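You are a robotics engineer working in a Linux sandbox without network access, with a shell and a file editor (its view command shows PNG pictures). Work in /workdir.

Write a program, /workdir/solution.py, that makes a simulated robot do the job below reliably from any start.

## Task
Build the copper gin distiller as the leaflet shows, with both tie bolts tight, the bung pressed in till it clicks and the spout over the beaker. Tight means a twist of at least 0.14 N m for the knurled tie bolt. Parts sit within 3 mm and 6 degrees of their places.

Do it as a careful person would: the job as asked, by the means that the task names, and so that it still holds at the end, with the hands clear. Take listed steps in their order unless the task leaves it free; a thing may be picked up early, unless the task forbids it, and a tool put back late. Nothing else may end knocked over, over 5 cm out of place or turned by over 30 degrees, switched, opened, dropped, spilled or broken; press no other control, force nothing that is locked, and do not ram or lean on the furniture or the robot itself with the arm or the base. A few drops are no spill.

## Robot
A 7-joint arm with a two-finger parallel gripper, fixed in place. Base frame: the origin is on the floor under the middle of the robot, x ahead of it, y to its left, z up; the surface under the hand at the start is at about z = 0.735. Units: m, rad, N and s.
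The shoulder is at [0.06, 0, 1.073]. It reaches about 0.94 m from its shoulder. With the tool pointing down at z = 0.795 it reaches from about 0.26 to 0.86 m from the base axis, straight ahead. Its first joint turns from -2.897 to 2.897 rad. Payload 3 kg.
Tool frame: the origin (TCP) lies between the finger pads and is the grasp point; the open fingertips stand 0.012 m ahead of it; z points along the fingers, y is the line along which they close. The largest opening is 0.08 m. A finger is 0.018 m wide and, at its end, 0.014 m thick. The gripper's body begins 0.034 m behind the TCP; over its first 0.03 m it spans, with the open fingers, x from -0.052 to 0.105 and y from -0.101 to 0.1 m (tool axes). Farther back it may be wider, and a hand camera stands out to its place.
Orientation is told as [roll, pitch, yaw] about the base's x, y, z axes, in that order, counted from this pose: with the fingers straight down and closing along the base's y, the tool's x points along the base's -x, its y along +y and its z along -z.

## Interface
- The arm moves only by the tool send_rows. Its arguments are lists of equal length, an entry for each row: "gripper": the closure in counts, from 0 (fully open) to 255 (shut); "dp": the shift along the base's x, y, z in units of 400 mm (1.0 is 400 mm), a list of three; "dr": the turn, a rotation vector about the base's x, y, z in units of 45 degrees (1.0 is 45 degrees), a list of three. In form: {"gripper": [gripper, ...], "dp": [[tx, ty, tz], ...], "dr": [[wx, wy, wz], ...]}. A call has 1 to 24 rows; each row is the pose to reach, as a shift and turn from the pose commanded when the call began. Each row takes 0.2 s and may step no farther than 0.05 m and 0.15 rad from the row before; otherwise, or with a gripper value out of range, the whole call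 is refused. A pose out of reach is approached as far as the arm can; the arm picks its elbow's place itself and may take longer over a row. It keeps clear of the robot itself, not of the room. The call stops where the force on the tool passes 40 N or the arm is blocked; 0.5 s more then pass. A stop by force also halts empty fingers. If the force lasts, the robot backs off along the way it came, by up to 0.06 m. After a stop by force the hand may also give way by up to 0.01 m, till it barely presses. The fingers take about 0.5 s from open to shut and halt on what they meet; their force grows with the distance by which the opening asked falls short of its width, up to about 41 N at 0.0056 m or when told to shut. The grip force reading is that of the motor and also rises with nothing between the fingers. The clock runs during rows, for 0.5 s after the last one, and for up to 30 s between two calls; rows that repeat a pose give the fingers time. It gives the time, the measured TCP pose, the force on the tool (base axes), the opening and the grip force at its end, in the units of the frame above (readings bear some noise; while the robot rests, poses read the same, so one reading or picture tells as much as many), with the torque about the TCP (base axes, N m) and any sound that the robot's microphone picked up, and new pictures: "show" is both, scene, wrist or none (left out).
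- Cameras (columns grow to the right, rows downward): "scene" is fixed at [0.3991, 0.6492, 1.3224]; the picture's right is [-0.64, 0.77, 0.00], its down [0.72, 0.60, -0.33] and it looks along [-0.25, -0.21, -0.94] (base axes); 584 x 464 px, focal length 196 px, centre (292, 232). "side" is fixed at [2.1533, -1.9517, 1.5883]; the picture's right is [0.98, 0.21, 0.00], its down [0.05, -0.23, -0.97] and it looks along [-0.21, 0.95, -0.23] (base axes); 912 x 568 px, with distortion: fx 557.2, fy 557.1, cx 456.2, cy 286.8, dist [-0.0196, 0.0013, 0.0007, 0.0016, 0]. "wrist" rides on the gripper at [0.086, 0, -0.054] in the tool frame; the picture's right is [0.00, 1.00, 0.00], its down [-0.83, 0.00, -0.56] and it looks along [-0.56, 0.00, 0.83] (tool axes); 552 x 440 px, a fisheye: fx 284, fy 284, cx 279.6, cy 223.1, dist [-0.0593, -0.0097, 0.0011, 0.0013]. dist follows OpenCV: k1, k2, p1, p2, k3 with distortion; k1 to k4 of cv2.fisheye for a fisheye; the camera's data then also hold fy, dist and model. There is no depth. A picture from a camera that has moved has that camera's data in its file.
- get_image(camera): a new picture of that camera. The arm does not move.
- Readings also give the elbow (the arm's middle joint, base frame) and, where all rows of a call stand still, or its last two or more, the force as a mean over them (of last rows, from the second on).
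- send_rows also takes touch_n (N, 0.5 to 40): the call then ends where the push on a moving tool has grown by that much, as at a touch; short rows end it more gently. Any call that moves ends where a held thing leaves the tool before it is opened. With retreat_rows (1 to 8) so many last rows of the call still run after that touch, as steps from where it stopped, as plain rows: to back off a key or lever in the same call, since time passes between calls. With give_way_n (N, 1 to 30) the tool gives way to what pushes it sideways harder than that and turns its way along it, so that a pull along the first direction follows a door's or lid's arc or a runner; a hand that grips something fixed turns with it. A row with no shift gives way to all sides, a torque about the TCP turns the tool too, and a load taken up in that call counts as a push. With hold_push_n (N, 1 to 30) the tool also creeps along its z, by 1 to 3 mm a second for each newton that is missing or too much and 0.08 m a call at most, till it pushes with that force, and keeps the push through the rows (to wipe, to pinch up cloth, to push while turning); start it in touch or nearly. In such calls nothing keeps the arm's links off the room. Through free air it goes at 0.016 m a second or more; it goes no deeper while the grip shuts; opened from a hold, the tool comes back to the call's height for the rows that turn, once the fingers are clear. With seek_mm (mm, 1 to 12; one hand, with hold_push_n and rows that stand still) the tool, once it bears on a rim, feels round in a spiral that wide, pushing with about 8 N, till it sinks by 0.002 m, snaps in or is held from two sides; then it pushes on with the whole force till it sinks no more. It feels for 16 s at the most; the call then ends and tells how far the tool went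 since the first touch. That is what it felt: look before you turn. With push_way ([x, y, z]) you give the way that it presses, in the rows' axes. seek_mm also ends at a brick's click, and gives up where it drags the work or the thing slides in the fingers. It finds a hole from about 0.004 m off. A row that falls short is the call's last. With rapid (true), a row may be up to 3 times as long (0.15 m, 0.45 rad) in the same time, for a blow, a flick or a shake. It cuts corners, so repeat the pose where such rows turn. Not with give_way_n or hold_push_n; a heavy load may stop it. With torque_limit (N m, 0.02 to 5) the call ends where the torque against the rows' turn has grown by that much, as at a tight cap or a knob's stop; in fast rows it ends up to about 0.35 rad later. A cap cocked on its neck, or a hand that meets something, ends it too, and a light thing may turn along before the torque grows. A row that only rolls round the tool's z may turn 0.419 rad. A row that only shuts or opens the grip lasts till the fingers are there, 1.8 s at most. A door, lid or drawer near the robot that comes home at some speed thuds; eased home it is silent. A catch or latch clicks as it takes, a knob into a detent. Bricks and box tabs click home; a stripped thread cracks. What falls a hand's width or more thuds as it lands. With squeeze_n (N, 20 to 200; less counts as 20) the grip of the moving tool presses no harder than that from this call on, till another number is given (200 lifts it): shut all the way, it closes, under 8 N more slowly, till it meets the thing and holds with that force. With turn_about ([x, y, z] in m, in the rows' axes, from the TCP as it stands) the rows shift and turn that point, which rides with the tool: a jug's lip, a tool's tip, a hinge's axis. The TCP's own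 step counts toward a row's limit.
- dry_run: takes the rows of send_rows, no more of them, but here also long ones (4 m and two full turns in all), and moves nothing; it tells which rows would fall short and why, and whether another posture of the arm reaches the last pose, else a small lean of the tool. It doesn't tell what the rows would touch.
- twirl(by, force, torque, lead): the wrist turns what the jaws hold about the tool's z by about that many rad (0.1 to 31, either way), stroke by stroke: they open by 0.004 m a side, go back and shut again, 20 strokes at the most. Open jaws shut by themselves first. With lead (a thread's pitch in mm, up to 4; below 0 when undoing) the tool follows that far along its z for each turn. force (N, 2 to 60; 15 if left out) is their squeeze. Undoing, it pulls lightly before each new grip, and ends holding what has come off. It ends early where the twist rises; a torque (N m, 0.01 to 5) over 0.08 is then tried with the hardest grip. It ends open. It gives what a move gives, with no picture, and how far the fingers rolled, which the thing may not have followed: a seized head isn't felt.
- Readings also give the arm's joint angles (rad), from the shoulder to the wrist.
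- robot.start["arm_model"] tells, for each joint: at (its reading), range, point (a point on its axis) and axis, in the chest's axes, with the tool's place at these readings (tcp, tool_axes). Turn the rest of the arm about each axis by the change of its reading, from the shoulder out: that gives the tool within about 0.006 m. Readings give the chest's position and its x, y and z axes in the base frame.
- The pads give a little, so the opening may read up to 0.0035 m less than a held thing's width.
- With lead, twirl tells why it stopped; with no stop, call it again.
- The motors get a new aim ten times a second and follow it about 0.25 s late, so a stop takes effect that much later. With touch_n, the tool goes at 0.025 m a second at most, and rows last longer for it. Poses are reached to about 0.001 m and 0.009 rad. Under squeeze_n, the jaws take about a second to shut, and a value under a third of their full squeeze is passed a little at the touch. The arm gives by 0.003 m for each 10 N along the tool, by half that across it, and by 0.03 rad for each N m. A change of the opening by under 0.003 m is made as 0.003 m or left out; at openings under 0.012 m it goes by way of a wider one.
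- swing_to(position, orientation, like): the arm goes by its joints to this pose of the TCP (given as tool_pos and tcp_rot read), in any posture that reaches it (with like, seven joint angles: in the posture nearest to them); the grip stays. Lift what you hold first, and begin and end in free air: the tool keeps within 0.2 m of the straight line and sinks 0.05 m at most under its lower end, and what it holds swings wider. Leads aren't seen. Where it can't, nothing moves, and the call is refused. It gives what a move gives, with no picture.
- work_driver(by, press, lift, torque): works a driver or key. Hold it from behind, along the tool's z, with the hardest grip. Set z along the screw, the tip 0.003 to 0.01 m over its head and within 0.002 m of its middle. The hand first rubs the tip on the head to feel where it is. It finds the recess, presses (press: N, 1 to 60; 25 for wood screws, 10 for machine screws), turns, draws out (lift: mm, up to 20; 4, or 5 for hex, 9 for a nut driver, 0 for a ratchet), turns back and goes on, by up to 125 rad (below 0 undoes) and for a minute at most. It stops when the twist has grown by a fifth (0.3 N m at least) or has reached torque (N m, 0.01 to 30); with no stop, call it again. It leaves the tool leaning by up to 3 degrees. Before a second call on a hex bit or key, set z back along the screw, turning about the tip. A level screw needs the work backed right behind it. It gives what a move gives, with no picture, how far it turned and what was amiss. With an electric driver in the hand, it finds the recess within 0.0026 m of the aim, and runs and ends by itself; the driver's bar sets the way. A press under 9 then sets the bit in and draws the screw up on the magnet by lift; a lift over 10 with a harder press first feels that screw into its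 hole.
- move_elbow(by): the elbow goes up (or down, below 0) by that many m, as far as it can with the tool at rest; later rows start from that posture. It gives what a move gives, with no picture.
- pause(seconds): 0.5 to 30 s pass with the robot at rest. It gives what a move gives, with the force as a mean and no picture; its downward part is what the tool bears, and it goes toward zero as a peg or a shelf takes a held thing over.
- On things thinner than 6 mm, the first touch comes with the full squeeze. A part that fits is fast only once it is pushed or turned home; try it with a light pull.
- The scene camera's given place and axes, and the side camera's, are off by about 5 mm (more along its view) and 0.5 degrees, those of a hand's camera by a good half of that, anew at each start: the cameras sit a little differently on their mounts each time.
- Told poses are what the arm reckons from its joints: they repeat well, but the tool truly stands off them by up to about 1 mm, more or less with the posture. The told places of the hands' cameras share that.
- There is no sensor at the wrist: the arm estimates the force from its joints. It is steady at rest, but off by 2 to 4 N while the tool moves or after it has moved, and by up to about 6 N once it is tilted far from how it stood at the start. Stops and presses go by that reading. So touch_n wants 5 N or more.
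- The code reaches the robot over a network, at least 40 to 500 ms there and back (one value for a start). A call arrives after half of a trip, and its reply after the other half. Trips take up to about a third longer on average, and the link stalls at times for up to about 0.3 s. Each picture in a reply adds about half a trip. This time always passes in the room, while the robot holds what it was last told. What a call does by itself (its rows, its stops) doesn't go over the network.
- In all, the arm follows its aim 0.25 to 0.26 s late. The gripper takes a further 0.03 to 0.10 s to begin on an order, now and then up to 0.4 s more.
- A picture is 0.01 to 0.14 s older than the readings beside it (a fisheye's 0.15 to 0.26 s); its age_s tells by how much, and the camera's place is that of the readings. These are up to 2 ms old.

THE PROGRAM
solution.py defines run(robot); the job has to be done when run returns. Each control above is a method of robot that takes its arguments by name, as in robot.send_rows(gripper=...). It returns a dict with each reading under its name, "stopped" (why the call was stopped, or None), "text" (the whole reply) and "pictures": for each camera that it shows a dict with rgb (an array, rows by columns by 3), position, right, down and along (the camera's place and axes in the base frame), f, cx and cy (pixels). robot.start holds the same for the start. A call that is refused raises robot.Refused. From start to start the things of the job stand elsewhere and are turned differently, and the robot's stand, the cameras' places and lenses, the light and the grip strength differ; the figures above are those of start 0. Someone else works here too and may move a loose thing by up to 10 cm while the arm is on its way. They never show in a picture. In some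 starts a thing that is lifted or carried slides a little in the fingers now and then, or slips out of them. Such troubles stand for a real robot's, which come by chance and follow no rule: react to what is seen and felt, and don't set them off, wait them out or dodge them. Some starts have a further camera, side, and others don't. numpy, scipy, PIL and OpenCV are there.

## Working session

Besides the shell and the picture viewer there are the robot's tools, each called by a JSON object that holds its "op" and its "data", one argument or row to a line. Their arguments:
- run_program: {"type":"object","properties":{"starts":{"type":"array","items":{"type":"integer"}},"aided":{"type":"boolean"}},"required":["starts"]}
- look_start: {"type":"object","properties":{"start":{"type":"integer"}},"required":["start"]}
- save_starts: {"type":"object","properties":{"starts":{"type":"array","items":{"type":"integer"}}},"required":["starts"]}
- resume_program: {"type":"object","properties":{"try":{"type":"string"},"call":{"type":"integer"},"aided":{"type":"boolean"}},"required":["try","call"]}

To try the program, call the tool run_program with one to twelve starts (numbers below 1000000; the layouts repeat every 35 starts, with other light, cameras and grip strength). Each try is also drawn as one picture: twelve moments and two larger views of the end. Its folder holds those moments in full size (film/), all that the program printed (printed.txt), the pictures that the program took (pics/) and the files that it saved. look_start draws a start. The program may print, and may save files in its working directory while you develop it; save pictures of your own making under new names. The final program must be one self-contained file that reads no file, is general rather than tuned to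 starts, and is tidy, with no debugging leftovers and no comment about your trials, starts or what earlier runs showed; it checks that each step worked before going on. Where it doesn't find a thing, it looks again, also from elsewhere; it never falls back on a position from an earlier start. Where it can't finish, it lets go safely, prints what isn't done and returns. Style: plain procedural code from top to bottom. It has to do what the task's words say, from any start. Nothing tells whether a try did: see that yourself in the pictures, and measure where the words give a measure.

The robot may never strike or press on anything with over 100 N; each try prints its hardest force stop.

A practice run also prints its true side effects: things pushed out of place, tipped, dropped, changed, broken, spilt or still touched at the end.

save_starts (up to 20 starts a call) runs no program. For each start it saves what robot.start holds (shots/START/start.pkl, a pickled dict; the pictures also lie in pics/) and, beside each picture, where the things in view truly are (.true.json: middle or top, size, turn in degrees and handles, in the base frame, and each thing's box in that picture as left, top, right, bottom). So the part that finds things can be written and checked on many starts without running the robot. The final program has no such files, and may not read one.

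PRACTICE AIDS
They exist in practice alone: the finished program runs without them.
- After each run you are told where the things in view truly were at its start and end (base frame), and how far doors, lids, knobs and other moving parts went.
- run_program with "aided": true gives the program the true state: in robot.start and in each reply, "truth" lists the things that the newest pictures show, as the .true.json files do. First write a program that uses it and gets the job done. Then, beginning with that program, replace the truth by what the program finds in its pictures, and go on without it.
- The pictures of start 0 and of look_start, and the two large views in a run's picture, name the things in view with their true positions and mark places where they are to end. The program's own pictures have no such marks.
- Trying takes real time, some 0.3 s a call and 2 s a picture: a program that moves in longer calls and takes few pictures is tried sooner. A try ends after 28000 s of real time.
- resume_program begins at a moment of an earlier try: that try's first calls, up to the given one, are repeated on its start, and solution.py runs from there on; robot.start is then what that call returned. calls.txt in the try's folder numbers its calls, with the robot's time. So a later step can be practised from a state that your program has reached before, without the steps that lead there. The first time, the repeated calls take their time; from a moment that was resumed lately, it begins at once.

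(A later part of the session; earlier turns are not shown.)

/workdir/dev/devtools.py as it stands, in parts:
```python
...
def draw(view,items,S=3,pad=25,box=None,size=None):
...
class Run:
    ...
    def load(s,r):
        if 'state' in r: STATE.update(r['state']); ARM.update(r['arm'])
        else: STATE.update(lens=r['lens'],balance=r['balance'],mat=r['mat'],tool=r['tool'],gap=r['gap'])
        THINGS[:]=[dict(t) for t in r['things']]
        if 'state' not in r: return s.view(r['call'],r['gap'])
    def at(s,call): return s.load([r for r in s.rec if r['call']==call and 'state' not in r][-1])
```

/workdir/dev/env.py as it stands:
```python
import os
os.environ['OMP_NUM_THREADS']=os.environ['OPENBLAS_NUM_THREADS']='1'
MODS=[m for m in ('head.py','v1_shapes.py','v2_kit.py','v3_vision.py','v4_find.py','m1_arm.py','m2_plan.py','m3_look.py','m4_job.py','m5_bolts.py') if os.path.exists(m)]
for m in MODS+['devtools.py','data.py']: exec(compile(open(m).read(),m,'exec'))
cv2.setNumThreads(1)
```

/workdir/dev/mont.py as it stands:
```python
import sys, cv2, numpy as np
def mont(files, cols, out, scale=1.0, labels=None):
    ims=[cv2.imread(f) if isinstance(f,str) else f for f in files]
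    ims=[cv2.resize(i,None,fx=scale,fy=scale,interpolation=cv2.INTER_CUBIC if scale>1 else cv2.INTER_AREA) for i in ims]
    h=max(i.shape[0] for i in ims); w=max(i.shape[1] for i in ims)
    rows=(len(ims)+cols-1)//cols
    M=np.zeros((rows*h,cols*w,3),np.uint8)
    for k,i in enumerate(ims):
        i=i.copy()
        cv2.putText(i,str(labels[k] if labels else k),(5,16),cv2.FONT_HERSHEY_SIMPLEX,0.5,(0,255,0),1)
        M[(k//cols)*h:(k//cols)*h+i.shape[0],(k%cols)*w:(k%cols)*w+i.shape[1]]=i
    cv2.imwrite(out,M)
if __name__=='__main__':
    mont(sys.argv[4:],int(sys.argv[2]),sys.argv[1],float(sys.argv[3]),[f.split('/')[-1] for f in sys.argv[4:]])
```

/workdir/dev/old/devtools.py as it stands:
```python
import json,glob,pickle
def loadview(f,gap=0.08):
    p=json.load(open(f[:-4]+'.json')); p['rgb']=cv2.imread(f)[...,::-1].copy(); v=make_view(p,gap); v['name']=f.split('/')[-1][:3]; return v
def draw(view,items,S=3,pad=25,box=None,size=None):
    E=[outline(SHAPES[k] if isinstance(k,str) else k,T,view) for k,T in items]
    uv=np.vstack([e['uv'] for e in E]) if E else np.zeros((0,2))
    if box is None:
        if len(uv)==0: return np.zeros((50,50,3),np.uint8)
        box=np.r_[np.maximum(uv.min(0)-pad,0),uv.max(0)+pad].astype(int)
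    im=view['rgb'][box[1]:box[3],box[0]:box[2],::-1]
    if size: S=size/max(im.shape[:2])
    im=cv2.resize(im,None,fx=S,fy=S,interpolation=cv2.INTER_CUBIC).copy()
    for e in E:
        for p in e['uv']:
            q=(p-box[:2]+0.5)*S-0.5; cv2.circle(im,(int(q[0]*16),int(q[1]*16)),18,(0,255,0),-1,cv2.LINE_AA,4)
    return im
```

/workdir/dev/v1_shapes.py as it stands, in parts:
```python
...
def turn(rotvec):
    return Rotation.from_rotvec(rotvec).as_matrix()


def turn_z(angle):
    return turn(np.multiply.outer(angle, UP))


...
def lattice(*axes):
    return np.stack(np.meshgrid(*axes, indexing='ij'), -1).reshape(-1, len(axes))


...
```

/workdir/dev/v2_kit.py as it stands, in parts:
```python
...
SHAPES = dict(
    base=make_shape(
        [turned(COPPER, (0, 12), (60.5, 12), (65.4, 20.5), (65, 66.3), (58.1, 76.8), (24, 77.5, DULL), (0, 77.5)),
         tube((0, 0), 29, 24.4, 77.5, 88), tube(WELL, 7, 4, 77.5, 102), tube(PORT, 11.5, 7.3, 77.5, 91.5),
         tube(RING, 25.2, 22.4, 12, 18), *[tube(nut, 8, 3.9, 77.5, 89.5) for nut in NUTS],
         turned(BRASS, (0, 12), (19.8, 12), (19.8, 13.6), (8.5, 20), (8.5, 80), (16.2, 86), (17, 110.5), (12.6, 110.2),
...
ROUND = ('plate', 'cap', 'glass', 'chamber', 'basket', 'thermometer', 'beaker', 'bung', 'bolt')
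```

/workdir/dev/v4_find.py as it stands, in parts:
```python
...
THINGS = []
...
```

```bash
cd /workdir/runs; ls | tail -12; for s in 0 2 5 6 7; do echo "S$s: $(grep -h "short" 018_start$s/log.txt | grep REPORT | awk '{printf "%s %.1f; ", substr($4,1,5), $6*1000}')"; done; grep -h "placed" 018_start5/log.txt 018_start7/log.txt | cut -d' ' -f4- | sed 's/, /,/g' ; cat ../dev/devtools.py; python - <<'E'
import pickle
t=pickle.load(open('/workdir/runs/018_start0/rec.pkl','rb'))['truth']; k=sorted(t)[-1]; print(len(t)); print(t[k][:2])
E
```

```text
012_start5
013_start3
014_start3
015_start3
016_start3
017_start3
018_start0
018_start1
018_start2
018_start5
018_start6
018_start7
S0: beake 0.6; therm 1.4; bung 7.8; plate 0.3; cap 0.1; glass 1.1; plate -0.2; cap 0.1; glass -0.2; plate -0.5; 
S2: beake 49.3; beake 49.5; beake 49.5; beake 49.5; beake 49.5; beake 49.5; beake 49.5; beake 49.5; beake 49.5; beake 49.5; 
S5: beake -0.0; therm -0.7; bung 7.3; plate 0.2; cap 0.1; glass 0.6; plate -0.2; cap -1.0; glass 0.1; plate 0.1; cap 0.2; glass 0.0; chamb 0.4; baske 12.3; head 0.1; bolt 140.5; bolt 8.8; bolt 140.5; bolt 9.1; conde 0.2; pipe 0.0; 
S6: beake 0.6; therm 18.5; therm 9.2; therm 20.0; therm 21.7; therm 17.7; therm 22.3; therm -0.9; bung 7.3; plate 0.4; cap 6.3; cap 10.0; cap 14.5; cap 17.9; cap 18.3; cap 21.0; cap 20.8; cap 19.5; cap 19.4; cap 19.6; 
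S7: beake -0.1; therm 0.3; bung 7.9; plate 0.9; cap 0.1; glass 1.0; plate 0.6; cap -0.9; glass 0.6; plate -0.4; cap -0.7; glass -0.0; chamb -0.2; baske 12.9; head 0.2; bolt 139.9; bolt 9.1; bolt 140.2; bolt 10.3; bolt 11.9; bolt 11.3; bolt 11.4; bolt 6.5; conde 0.8; pipe 11.0; pipe 14.1; pipe 6.9; pipe 5.3; pipe 12.4; pipe 13.9; pipe 6.9; pipe 6.5; pipe 5.4; pipe 5.5; 
beaker placed 0.6468 [125.0,-51.6,14.0] tilt 0.0 free 0.6811 [124.8,-51.2,13.9] tilt 0.5
thermometer placed 0.5646 [-40.1,-26.4,78.0] tilt 0.0 free 0.6301 [-39.6,-27.8,78.0] tilt 1.7
bung placed 0.7323 [-39.6,27.2,87.1] tilt 0.0 free 0.762 [-39.7,27.0,87.5] tilt 0.0
plate placed 0.3942 [-0.2,0.5,84.2] tilt 0.0 free 0.4084 [-0.1,0.6,84.1] tilt 0.1
cap placed 0.5767 [-0.3,0.4,97.2] tilt 0.0 free 0.596 [-0.4,0.4,97.3] tilt 0.5
glass placed 0.6897 [0.6,0.8,93.4] tilt 0.0 free 0.7448 [0.4,0.8,93.8] tilt 0.3
plate placed 0.6215 [0.5,-0.1,117.4] tilt 0.0 free 0.6472 [0.5,-0.1,117.2] tilt 0.3
cap placed 0.2804 [1.2,-0.2,130.1] tilt 0.0 free 0.7159 [1.2,-1.0,129.3] tilt 0.3
glass placed 0.6872 [0.9,-0.2,126.2] tilt 0.0 free 0.7306 [0.9,-0.2,126.3] tilt 0.6
plate placed 0.6139 [-0.2,-0.6,150.3] tilt 0.0 free 0.6399 [-0.2,-0.4,150.2] tilt 0.1
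cap placed 0.648 [1.2,-1.1,163.4] tilt 0.0 free 0.6893 [1.2,-1.0,163.7] tilt 0.5
glass placed 0.6183 [-0.3,0.0,159.4] tilt 0.0 free 0.632 [-0.3,-0.2,159.6] tilt 0.2
chamber placed 0.7123 [0.6,0.0,183.4] tilt 0.0 free 0.7361 [0.5,0.1,183.4] tilt 0.2
basket placed 0.3618 [1.6,0.3,191.3] tilt 0.0 free 0.4417 [3.5,1.9,191.4] tilt 2.4
head placed 0.616 [-0.1,0.4,219.3] tilt 0.0 free 0.6361 [-0.0,0.3,219.3] tilt 0.0
bolt placed 0.4946 [0.3,-47.0,85.8] tilt 0.4 free 0.5169 [0.3,-47.0,85.8] tilt 0.4
bolt placed 0.3736 [-0.5,46.3,86.0] tilt 0.6 free 0.4467 [-0.5,46.3,86.0] tilt 0.7
condenser placed 0.5134 [125.8,0.0,89.1] tilt 0.0 free 0.5462 [125.0,-0.2,88.8] tilt 0.3
pipe placed 0.5675 [63.9,0.6,250.5] tilt 0.0 free 0.6566 [62.9,2.4,246.5] tilt 1.8
beaker placed 0.6009 [124.4,-52.1,14.0] tilt 0.0 free 0.6412 [124.1,-51.6,14.2] tilt 0.7
thermometer placed 0.7229 [-40.1,-27.2,78.0] tilt 0.0 free 0.7428 [-40.2,-27.2,78.3] tilt 0.6
bung placed 0.7142 [-40.1,26.9,87.7] tilt 0.0 free 0.7531 [-40.0,26.9,87.5] tilt 0.5
plate placed 0.6515 [-0.8,-0.3,84.3] tilt 0.0 free 0.705 [-0.9,-0.4,84.6] tilt 0.5
cap placed 0.6213 [-0.5,0.2,97.4] tilt 0.0 free 0.6553 [-0.4,0.3,97.3] tilt 0.4
glass placed 0.6362 [-0.2,-0.0,93.5] tilt 0.0 free 0.7044 [-0.4,0.2,94.4] tilt 0.7
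plate placed 0.6342 [-0.8,0.1,117.7] tilt 0.0 free 0.6642 [-0.8,0.1,117.8] tilt 0.2
cap placed 0.663 [-1.3,-0.0,130.6] tilt 0.0 free 0.7372 [-1.0,-0.2,130.5] tilt 0.3
glass placed 0.6553 [-0.8,0.0,126.8] tilt 0.0 free 0.6849 [-0.4,-0.2,127.2] tilt 0.3
plate placed 0.6893 [0.1,-0.4,150.8] tilt 0.0 free 0.7171 [-0.0,-0.2,150.6] tilt 0.3
cap placed 0.5563 [0.3,-0.7,163.7] tilt 0.0 free 0.7739 [0.5,-1.1,163.0] tilt 0.5
glass placed 0.6684 [0.4,-0.1,159.7] tilt 0.0 free 0.689 [0.5,-0.4,159.9] tilt 0.4
chamber placed 0.7584 [0.1,0.0,183.7] tilt 0.0 free 0.7916 [0.0,0.2,183.4] tilt 0.1
basket placed 0.2502 [0.4,0.6,191.5] tilt 0.0 free 0.4042 [2.8,2.3,190.8] tilt 1.5
head placed 0.5357 [0.3,0.4,219.4] tilt 0.0 free 0.5509 [0.2,0.3,219.3] tilt 0.1
bolt placed 0.3201 [0.4,-46.7,86.1] tilt 0.2 free 0.5071 [0.2,-46.0,86.3] tilt 0.4
bolt placed 0.2496 [-0.9,46.3,83.6] tilt 0.3 free 0.3435 [-1.0,45.9,83.6] tilt 0.7
condenser placed 0.4932 [126.1,-0.7,89.3] tilt 0.0 free 0.535 [125.9,-1.1,89.5] tilt 0.1
import json,glob,pickle,time
from mont import mont
np.set_printoptions(suppress=True,linewidth=170)
def loadview(f,gap=0.08):
    p=json.load(open(f[:-4]+'.json')); p['rgb']=cv2.imread(f)[...,::-1].copy(); v=make_view(p,gap); v['name']=f.split('/')[-1][:3]; v['raw']=p['rgb']; return v
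def draw(view,items,S=3,pad=25,box=None,size=None):
    E=[]
    for k,T in items:
        X=carry(T,outline(SHAPES[k],carry(inverse(T),camera(view)[:3,3]))[:,:3]); E.append(project(view,X[in_sight(view,X)]))
    uv=np.vstack(E) if E else np.zeros((0,2))
    if box is None:
        if len(uv)==0: return np.zeros((50,50,3),np.uint8)
        box=np.r_[np.maximum(uv.min(0)-pad,0),uv.max(0)+pad].astype(int)
    box=np.array(box)
    im=view['raw'][box[1]:box[3],box[0]:box[2],::-1]
    if size: S=size/max(im.shape[:2])
    im=cv2.resize(im,None,fx=S,fy=S,interpolation=cv2.INTER_CUBIC).copy()
    for p in uv:
        q=(p-box[:2]+0.5)*S-0.5; cv2.circle(im,(int(q[0]*16),int(q[1]*16)),14 if S>1.5 else 6,(0,255,0),-1,cv2.LINE_AA,4)
    return im
class Run:
    def __init__(s,name):
        s.dir=f'../runs/{name}'; d=pickle.load(open(s.dir+'/rec.pkl','rb')); s.rec=d['rec']; s.truth=d['truth']
        s.files=sorted(glob.glob(s.dir+'/pics/*_wrist.png'),key=lambda f:int(f.split('/')[-1].split('_')[0]))[1:]
        s.calls=[int(l.split()[0]) for l in open(s.dir+'/calls.txt') if 'get_image' in l]
        s.calls=s.calls[len(s.calls)-len(s.files):]
    def view(s,call,gap=0.08): 
        v=loadview(s.files[s.calls.index(call)],gap); v['call']=call; return v
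    def load(s,r):
        if 'state' in r: STATE.update(r['state']); ARM.update(r['arm'])
        else: STATE.update(lens=r['lens'],balance=r['balance'],mat=r['mat'],tool=r['tool'],gap=r['gap'])
        THINGS[:]=[dict(t) for t in r['things']]
        if 'state' not in r: return s.view(r['call'],r['gap'])
    def at(s,call): return s.load([r for r in s.rec if r['call']==call and 'state' not in r][-1])
291
[{'name': 'bubble plate', 'centre': [0.342, 0.47, 0.873], 'size': [0.058, 0.058, 0.024], 'yaw': -80.0, 'tilt': 0, 'foot_top_z': [0.861, 0.885]}, {'name': 'sight glass', 'centre': [0.017, 0.484, 0.758], 'size': [0.055, 0.055, 0.028], 'yaw': 54.0, 'tilt': 0, 'foot_top_z': [0.744, 0.772]}]
```

View /workdir/runs/018_start5/film.png

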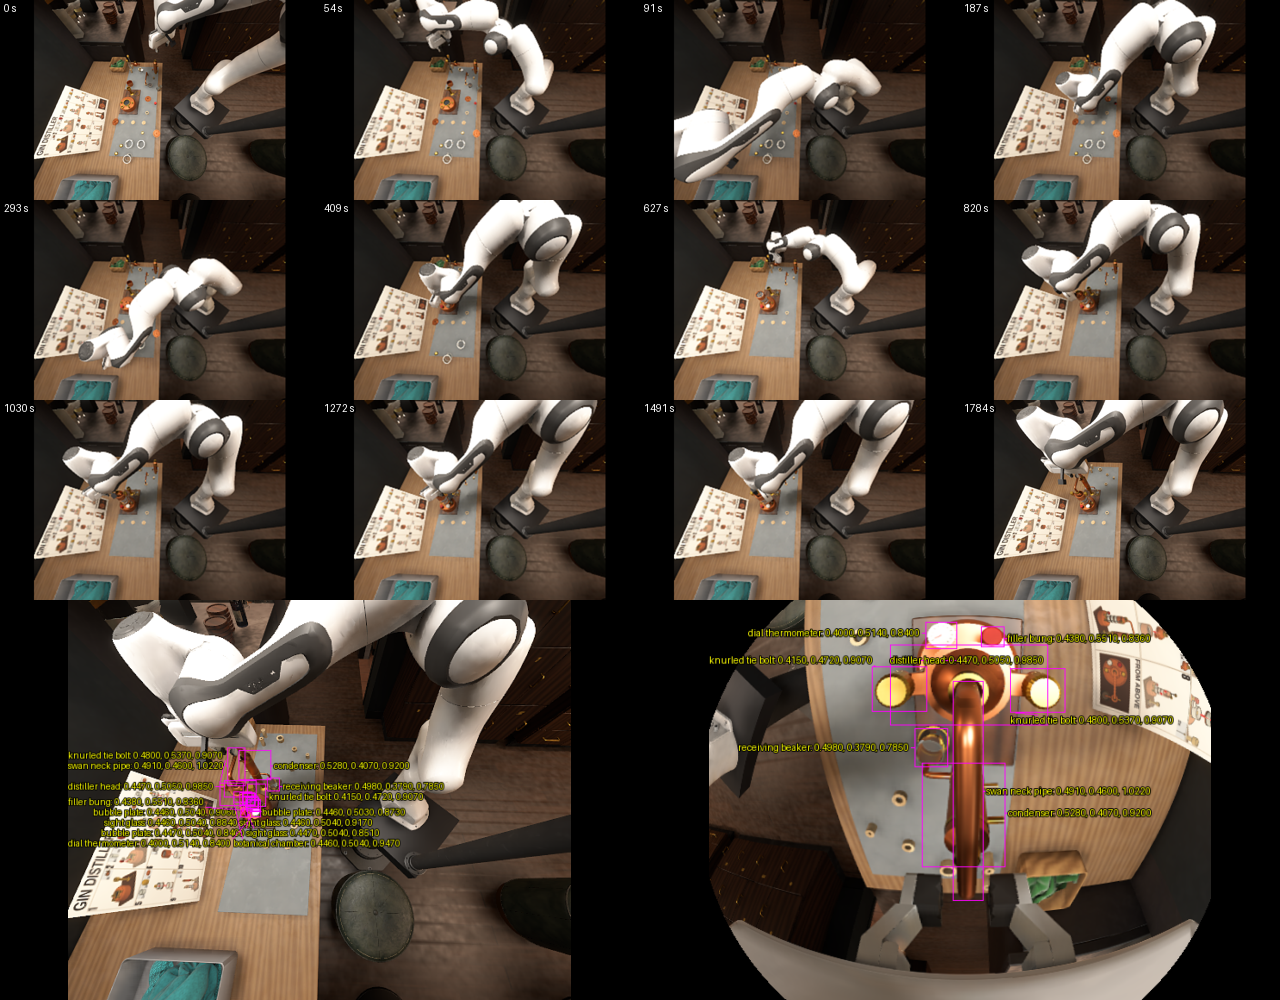

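```bash
cd /workdir/dev; grep -n "therm" ../runs/018_start6/log.txt | grep -v stock | sed -e 's/ [0-9]*s\]//; s/REPORT //; s/, /,/g' | cut -c1-120 | head -30; python - <<'E'
import pickle
t=pickle.load(open('/workdir/runs/018_start6/rec.pkl','rb'))['truth']
last=None
for k in sorted(t):
    for x in t[k]:
        if 'thermo' in x['name']:
            s=(x['centre'],x['tilt'])
            if s!=last: print(k,s,end='; ')
            last=s
E
```

```text
20:[74 grip thermometer 0.0 lean -0 0.6s
21:[80 confirm thermometer True 0.68 d [3.5,-0.4,-2.0] [407.9,-206.6,-1.7] tilt 8.8
23:[83 confirm thermometer True 0.64 d [-3.0,0.6,2.1] [406.5,-212.3,0.2] tilt 0.0
25:[90 hold thermometer 0.65 d [-2.6,0.0,1.1] rot [0.4,-1.6,-0.2]
28:[92 hold thermometer 0.62 d [0.3,0.1,0.2] rot [-0.1,0.3,-0.0]
32:[94 thermometer short 0.0185
33:[96 hold thermometer 0.64 d [-0.1,-0.0,-0.6] rot [-0.0,-1.0,-0.0]
37:[98 thermometer short 0.0092
38:[100 hold thermometer 0.66 d [-2.0,-0.0,0.9] rot [-0.1,-3.5,0.1]
42:[102 thermometer short 0.02
43:[104 hold thermometer 0.64 d [0.2,0.1,-0.2] rot [-0.0,-0.5,-0.0]
47:[106 thermometer short 0.0217
48:[108 hold thermometer 0.69 d [0.2,0.1,-0.4] rot [-0.1,-0.0,-0.0]
52:[110 thermometer short 0.0177
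53:[112 hold thermometer 0.65 d [-0.0,0.1,-0.1] rot [-0.0,-1.2,-0.0]
57:[114 thermometer short 0.0223
58:[116 hold thermometer 0.68 d [0.3,-0.1,0.2] rot [-0.0,0.1,-0.0]
62:[118 thermometer short -0.0009
63:[121 still d [-0.1,0.0,-0.0] thermometer [-40.1,-25.6,78.0] tilt 0.0
64:[121 thermometer placed 0.5383 [-40.1,-25.6,78.0] tilt 0.0 free 0.5978 [-40.4,-24.4,78.3] tilt 2.5
65:[121 DONE thermometer
1 ([0.361, -0.217, 0.762], 0); 86 ([0.361, -0.217, 0.787], 0); 87 ([0.359, -0.217, 0.907], 0); 88 ([0.548, 0.231, 0.888], 0); 89 ([0.546, 0.23, 0.89], 0); 91 ([0.544, 0.228, 0.871], 2); 93 ([0.544, 0.228, 0.867], 2); 94 ([0.546, 0.229, 0.86], 0); 95 ([0.545, 0.228, 0.87], 0); 97 ([0.545, 0.228, 0.866], 1); 98 ([0.546, 0.229, 0.85], 1); 99 ([0.545, 0.229, 0.869], 2); 101 ([0.545, 0.227, 0.868], 2); 102 ([0.545, 0.228, 0.862], 1); 103 ([0.545, 0.228, 0.87], 1); 105 ([0.543, 0.228, 0.868], 1); 106 ([0.543, 0.228, 0.863], 1); 107 ([0.543, 0.228, 0.87], 1); 109 ([0.545, 0.229, 0.867], 2); 110 ([0.546, 0.229, 0.859], 0); 111 ([0.545, 0.229, 0.87], 0); 113 ([0.544, 0.227, 0.868], 1); 114 ([0.544, 0.227, 0.863], 1); 115 ([0.544, 0.227, 0.869], 1); 117 ([0.545, 0.228, 0.867], 1); 118 ([0.546, 0.229, 0.841], 1); 119 ([0.546, 0.229, 0.84], 0); 230 ([0.547, 0.229, 0.84], 0); 
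```

```bash
cd /workdir/dev; cat > tmp.py <<'E'
exec(open('env.py').read())
import re
ims=[]
for name in ('018_start5','018_start7'):
    R=Run(name); L=open(R.dir+'/log.txt').read().splitlines()
    for pat in ('confirm basket','basket placed'):
        c=[int(re.match(r'\[(\d+)',l)[1]) for l in L if pat in l][0]
        v=R.at(c); t=[t for t in THINGS if t['kind']=='basket'][0]
        ims.append(draw(v,[('basket',t['T'])],size=330,pad=12))
mont(ims,4,'m1.png')
for kind in ('plate','cap','glass','chamber','basket','beaker','bung','thermometer','bolt','head','condenser','pipe'):
    sh=SHAPES[kind]; com=sh['skin'][:,:3].mean(0)
    g=lattice(np.arange(0,181,2),np.arange(0,360,4) if kind not in ROUND else [0])
    Rr=turn(np.radians(g[:,:1])*[1,0,0])@turn_z(np.radians(g[:,1])); ups=Rr[:,2]
    h=((com-sh['hull'])@ups.T).max(0); out=[]
    for i in np.argsort(h):
        if h[i]<=h[ups@ups[i]>np.cos(np.radians(8))].min()+1e-9 and all(ups[i]@ups[j]<0.97 for j in out): out.append(i)
    print(kind,np.round(com*1000,1),[(g[i].tolist(),round(h[i]*1000,1)) for i in out])
E
python tmp.py
```

```text
plate [ 0.  -0.   7.1] [([0, 0], np.float64(7.1)), ([180, 0], np.float64(16.6)), ([150, 0], np.float64(16.8)), ([88, 0], np.float64(28.9))]
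cap [0.  0.  6.8] [([0, 0], np.float64(6.8)), ([180, 0], np.float64(8.4)), ([90, 0], np.float64(11.0)), ([122, 0], np.float64(11.9))]
glass [-0.   0.  14.1] [([0, 0], np.float64(14.1)), ([180, 0], np.float64(14.1)), ([90, 0], np.float64(28.1))]
chamber [ 0. -0. 18.] [([0, 0], np.float64(18.0)), ([180, 0], np.float64(22.1)), ([90, 0], np.float64(29.0))]
basket [-0.  -0.  13.4] [([180, 0], np.float64(12.6)), ([0, 0], np.float64(13.4)), ([90, 0], np.float64(22.2))]
beaker [ 0.  -0.  24.8] [([90, 0], np.float64(21.0)), ([0, 0], np.float64(24.8)), ([180, 0], np.float64(30.2))]
bung [-0.   0.  15.5] [([180, 0], np.float64(10.2)), ([90, 0], np.float64(11.9)), ([60, 0], np.float64(12.2)), ([0, 0], np.float64(15.5))]
thermometer [-0.  -0.  29.6] [([180, 0], np.float64(7.6)), ([90, 0], np.float64(15.0)), ([66, 0], np.float64(15.1)), ([0, 0], np.float64(29.6))]
bolt [ -0.   -0.  114.8] [([88, 0], np.float64(9.9)), ([180, 0], np.float64(53.2))]
head [-0.  -0.  13.2] [([0, 160], np.float64(13.2)), ([118, 92], np.float64(24.1)), ([118, 272], np.float64(24.1)), ([118, 292], np.float64(24.1)), ([118, 248], np.float64(24.1)), ([118, 68], np.float64(24.1)), ([118, 112], np.float64(24.1)), ([180, 192], np.float64(30.8)), ([144, 180], np.float64(31.1)), ([144, 0], np.float64(31.1))]
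condenser [-0.  -2.3 86.1] [([90, 284], np.float64(18.4)), ([90, 76], np.float64(18.4)), ([104, 28], np.float64(32.2)), ([104, 332], np.float64(32.2)), ([90, 180], np.float64(34.8)), ([0, 160], np.float64(86.1)), ([180, 172], np.float64(87.9))]
pipe [-0. -0. 39.] [([90, 0], np.float64(5.9)), ([90, 180], np.float64(5.9)), ([0, 192], np.float64(37.4))]
```

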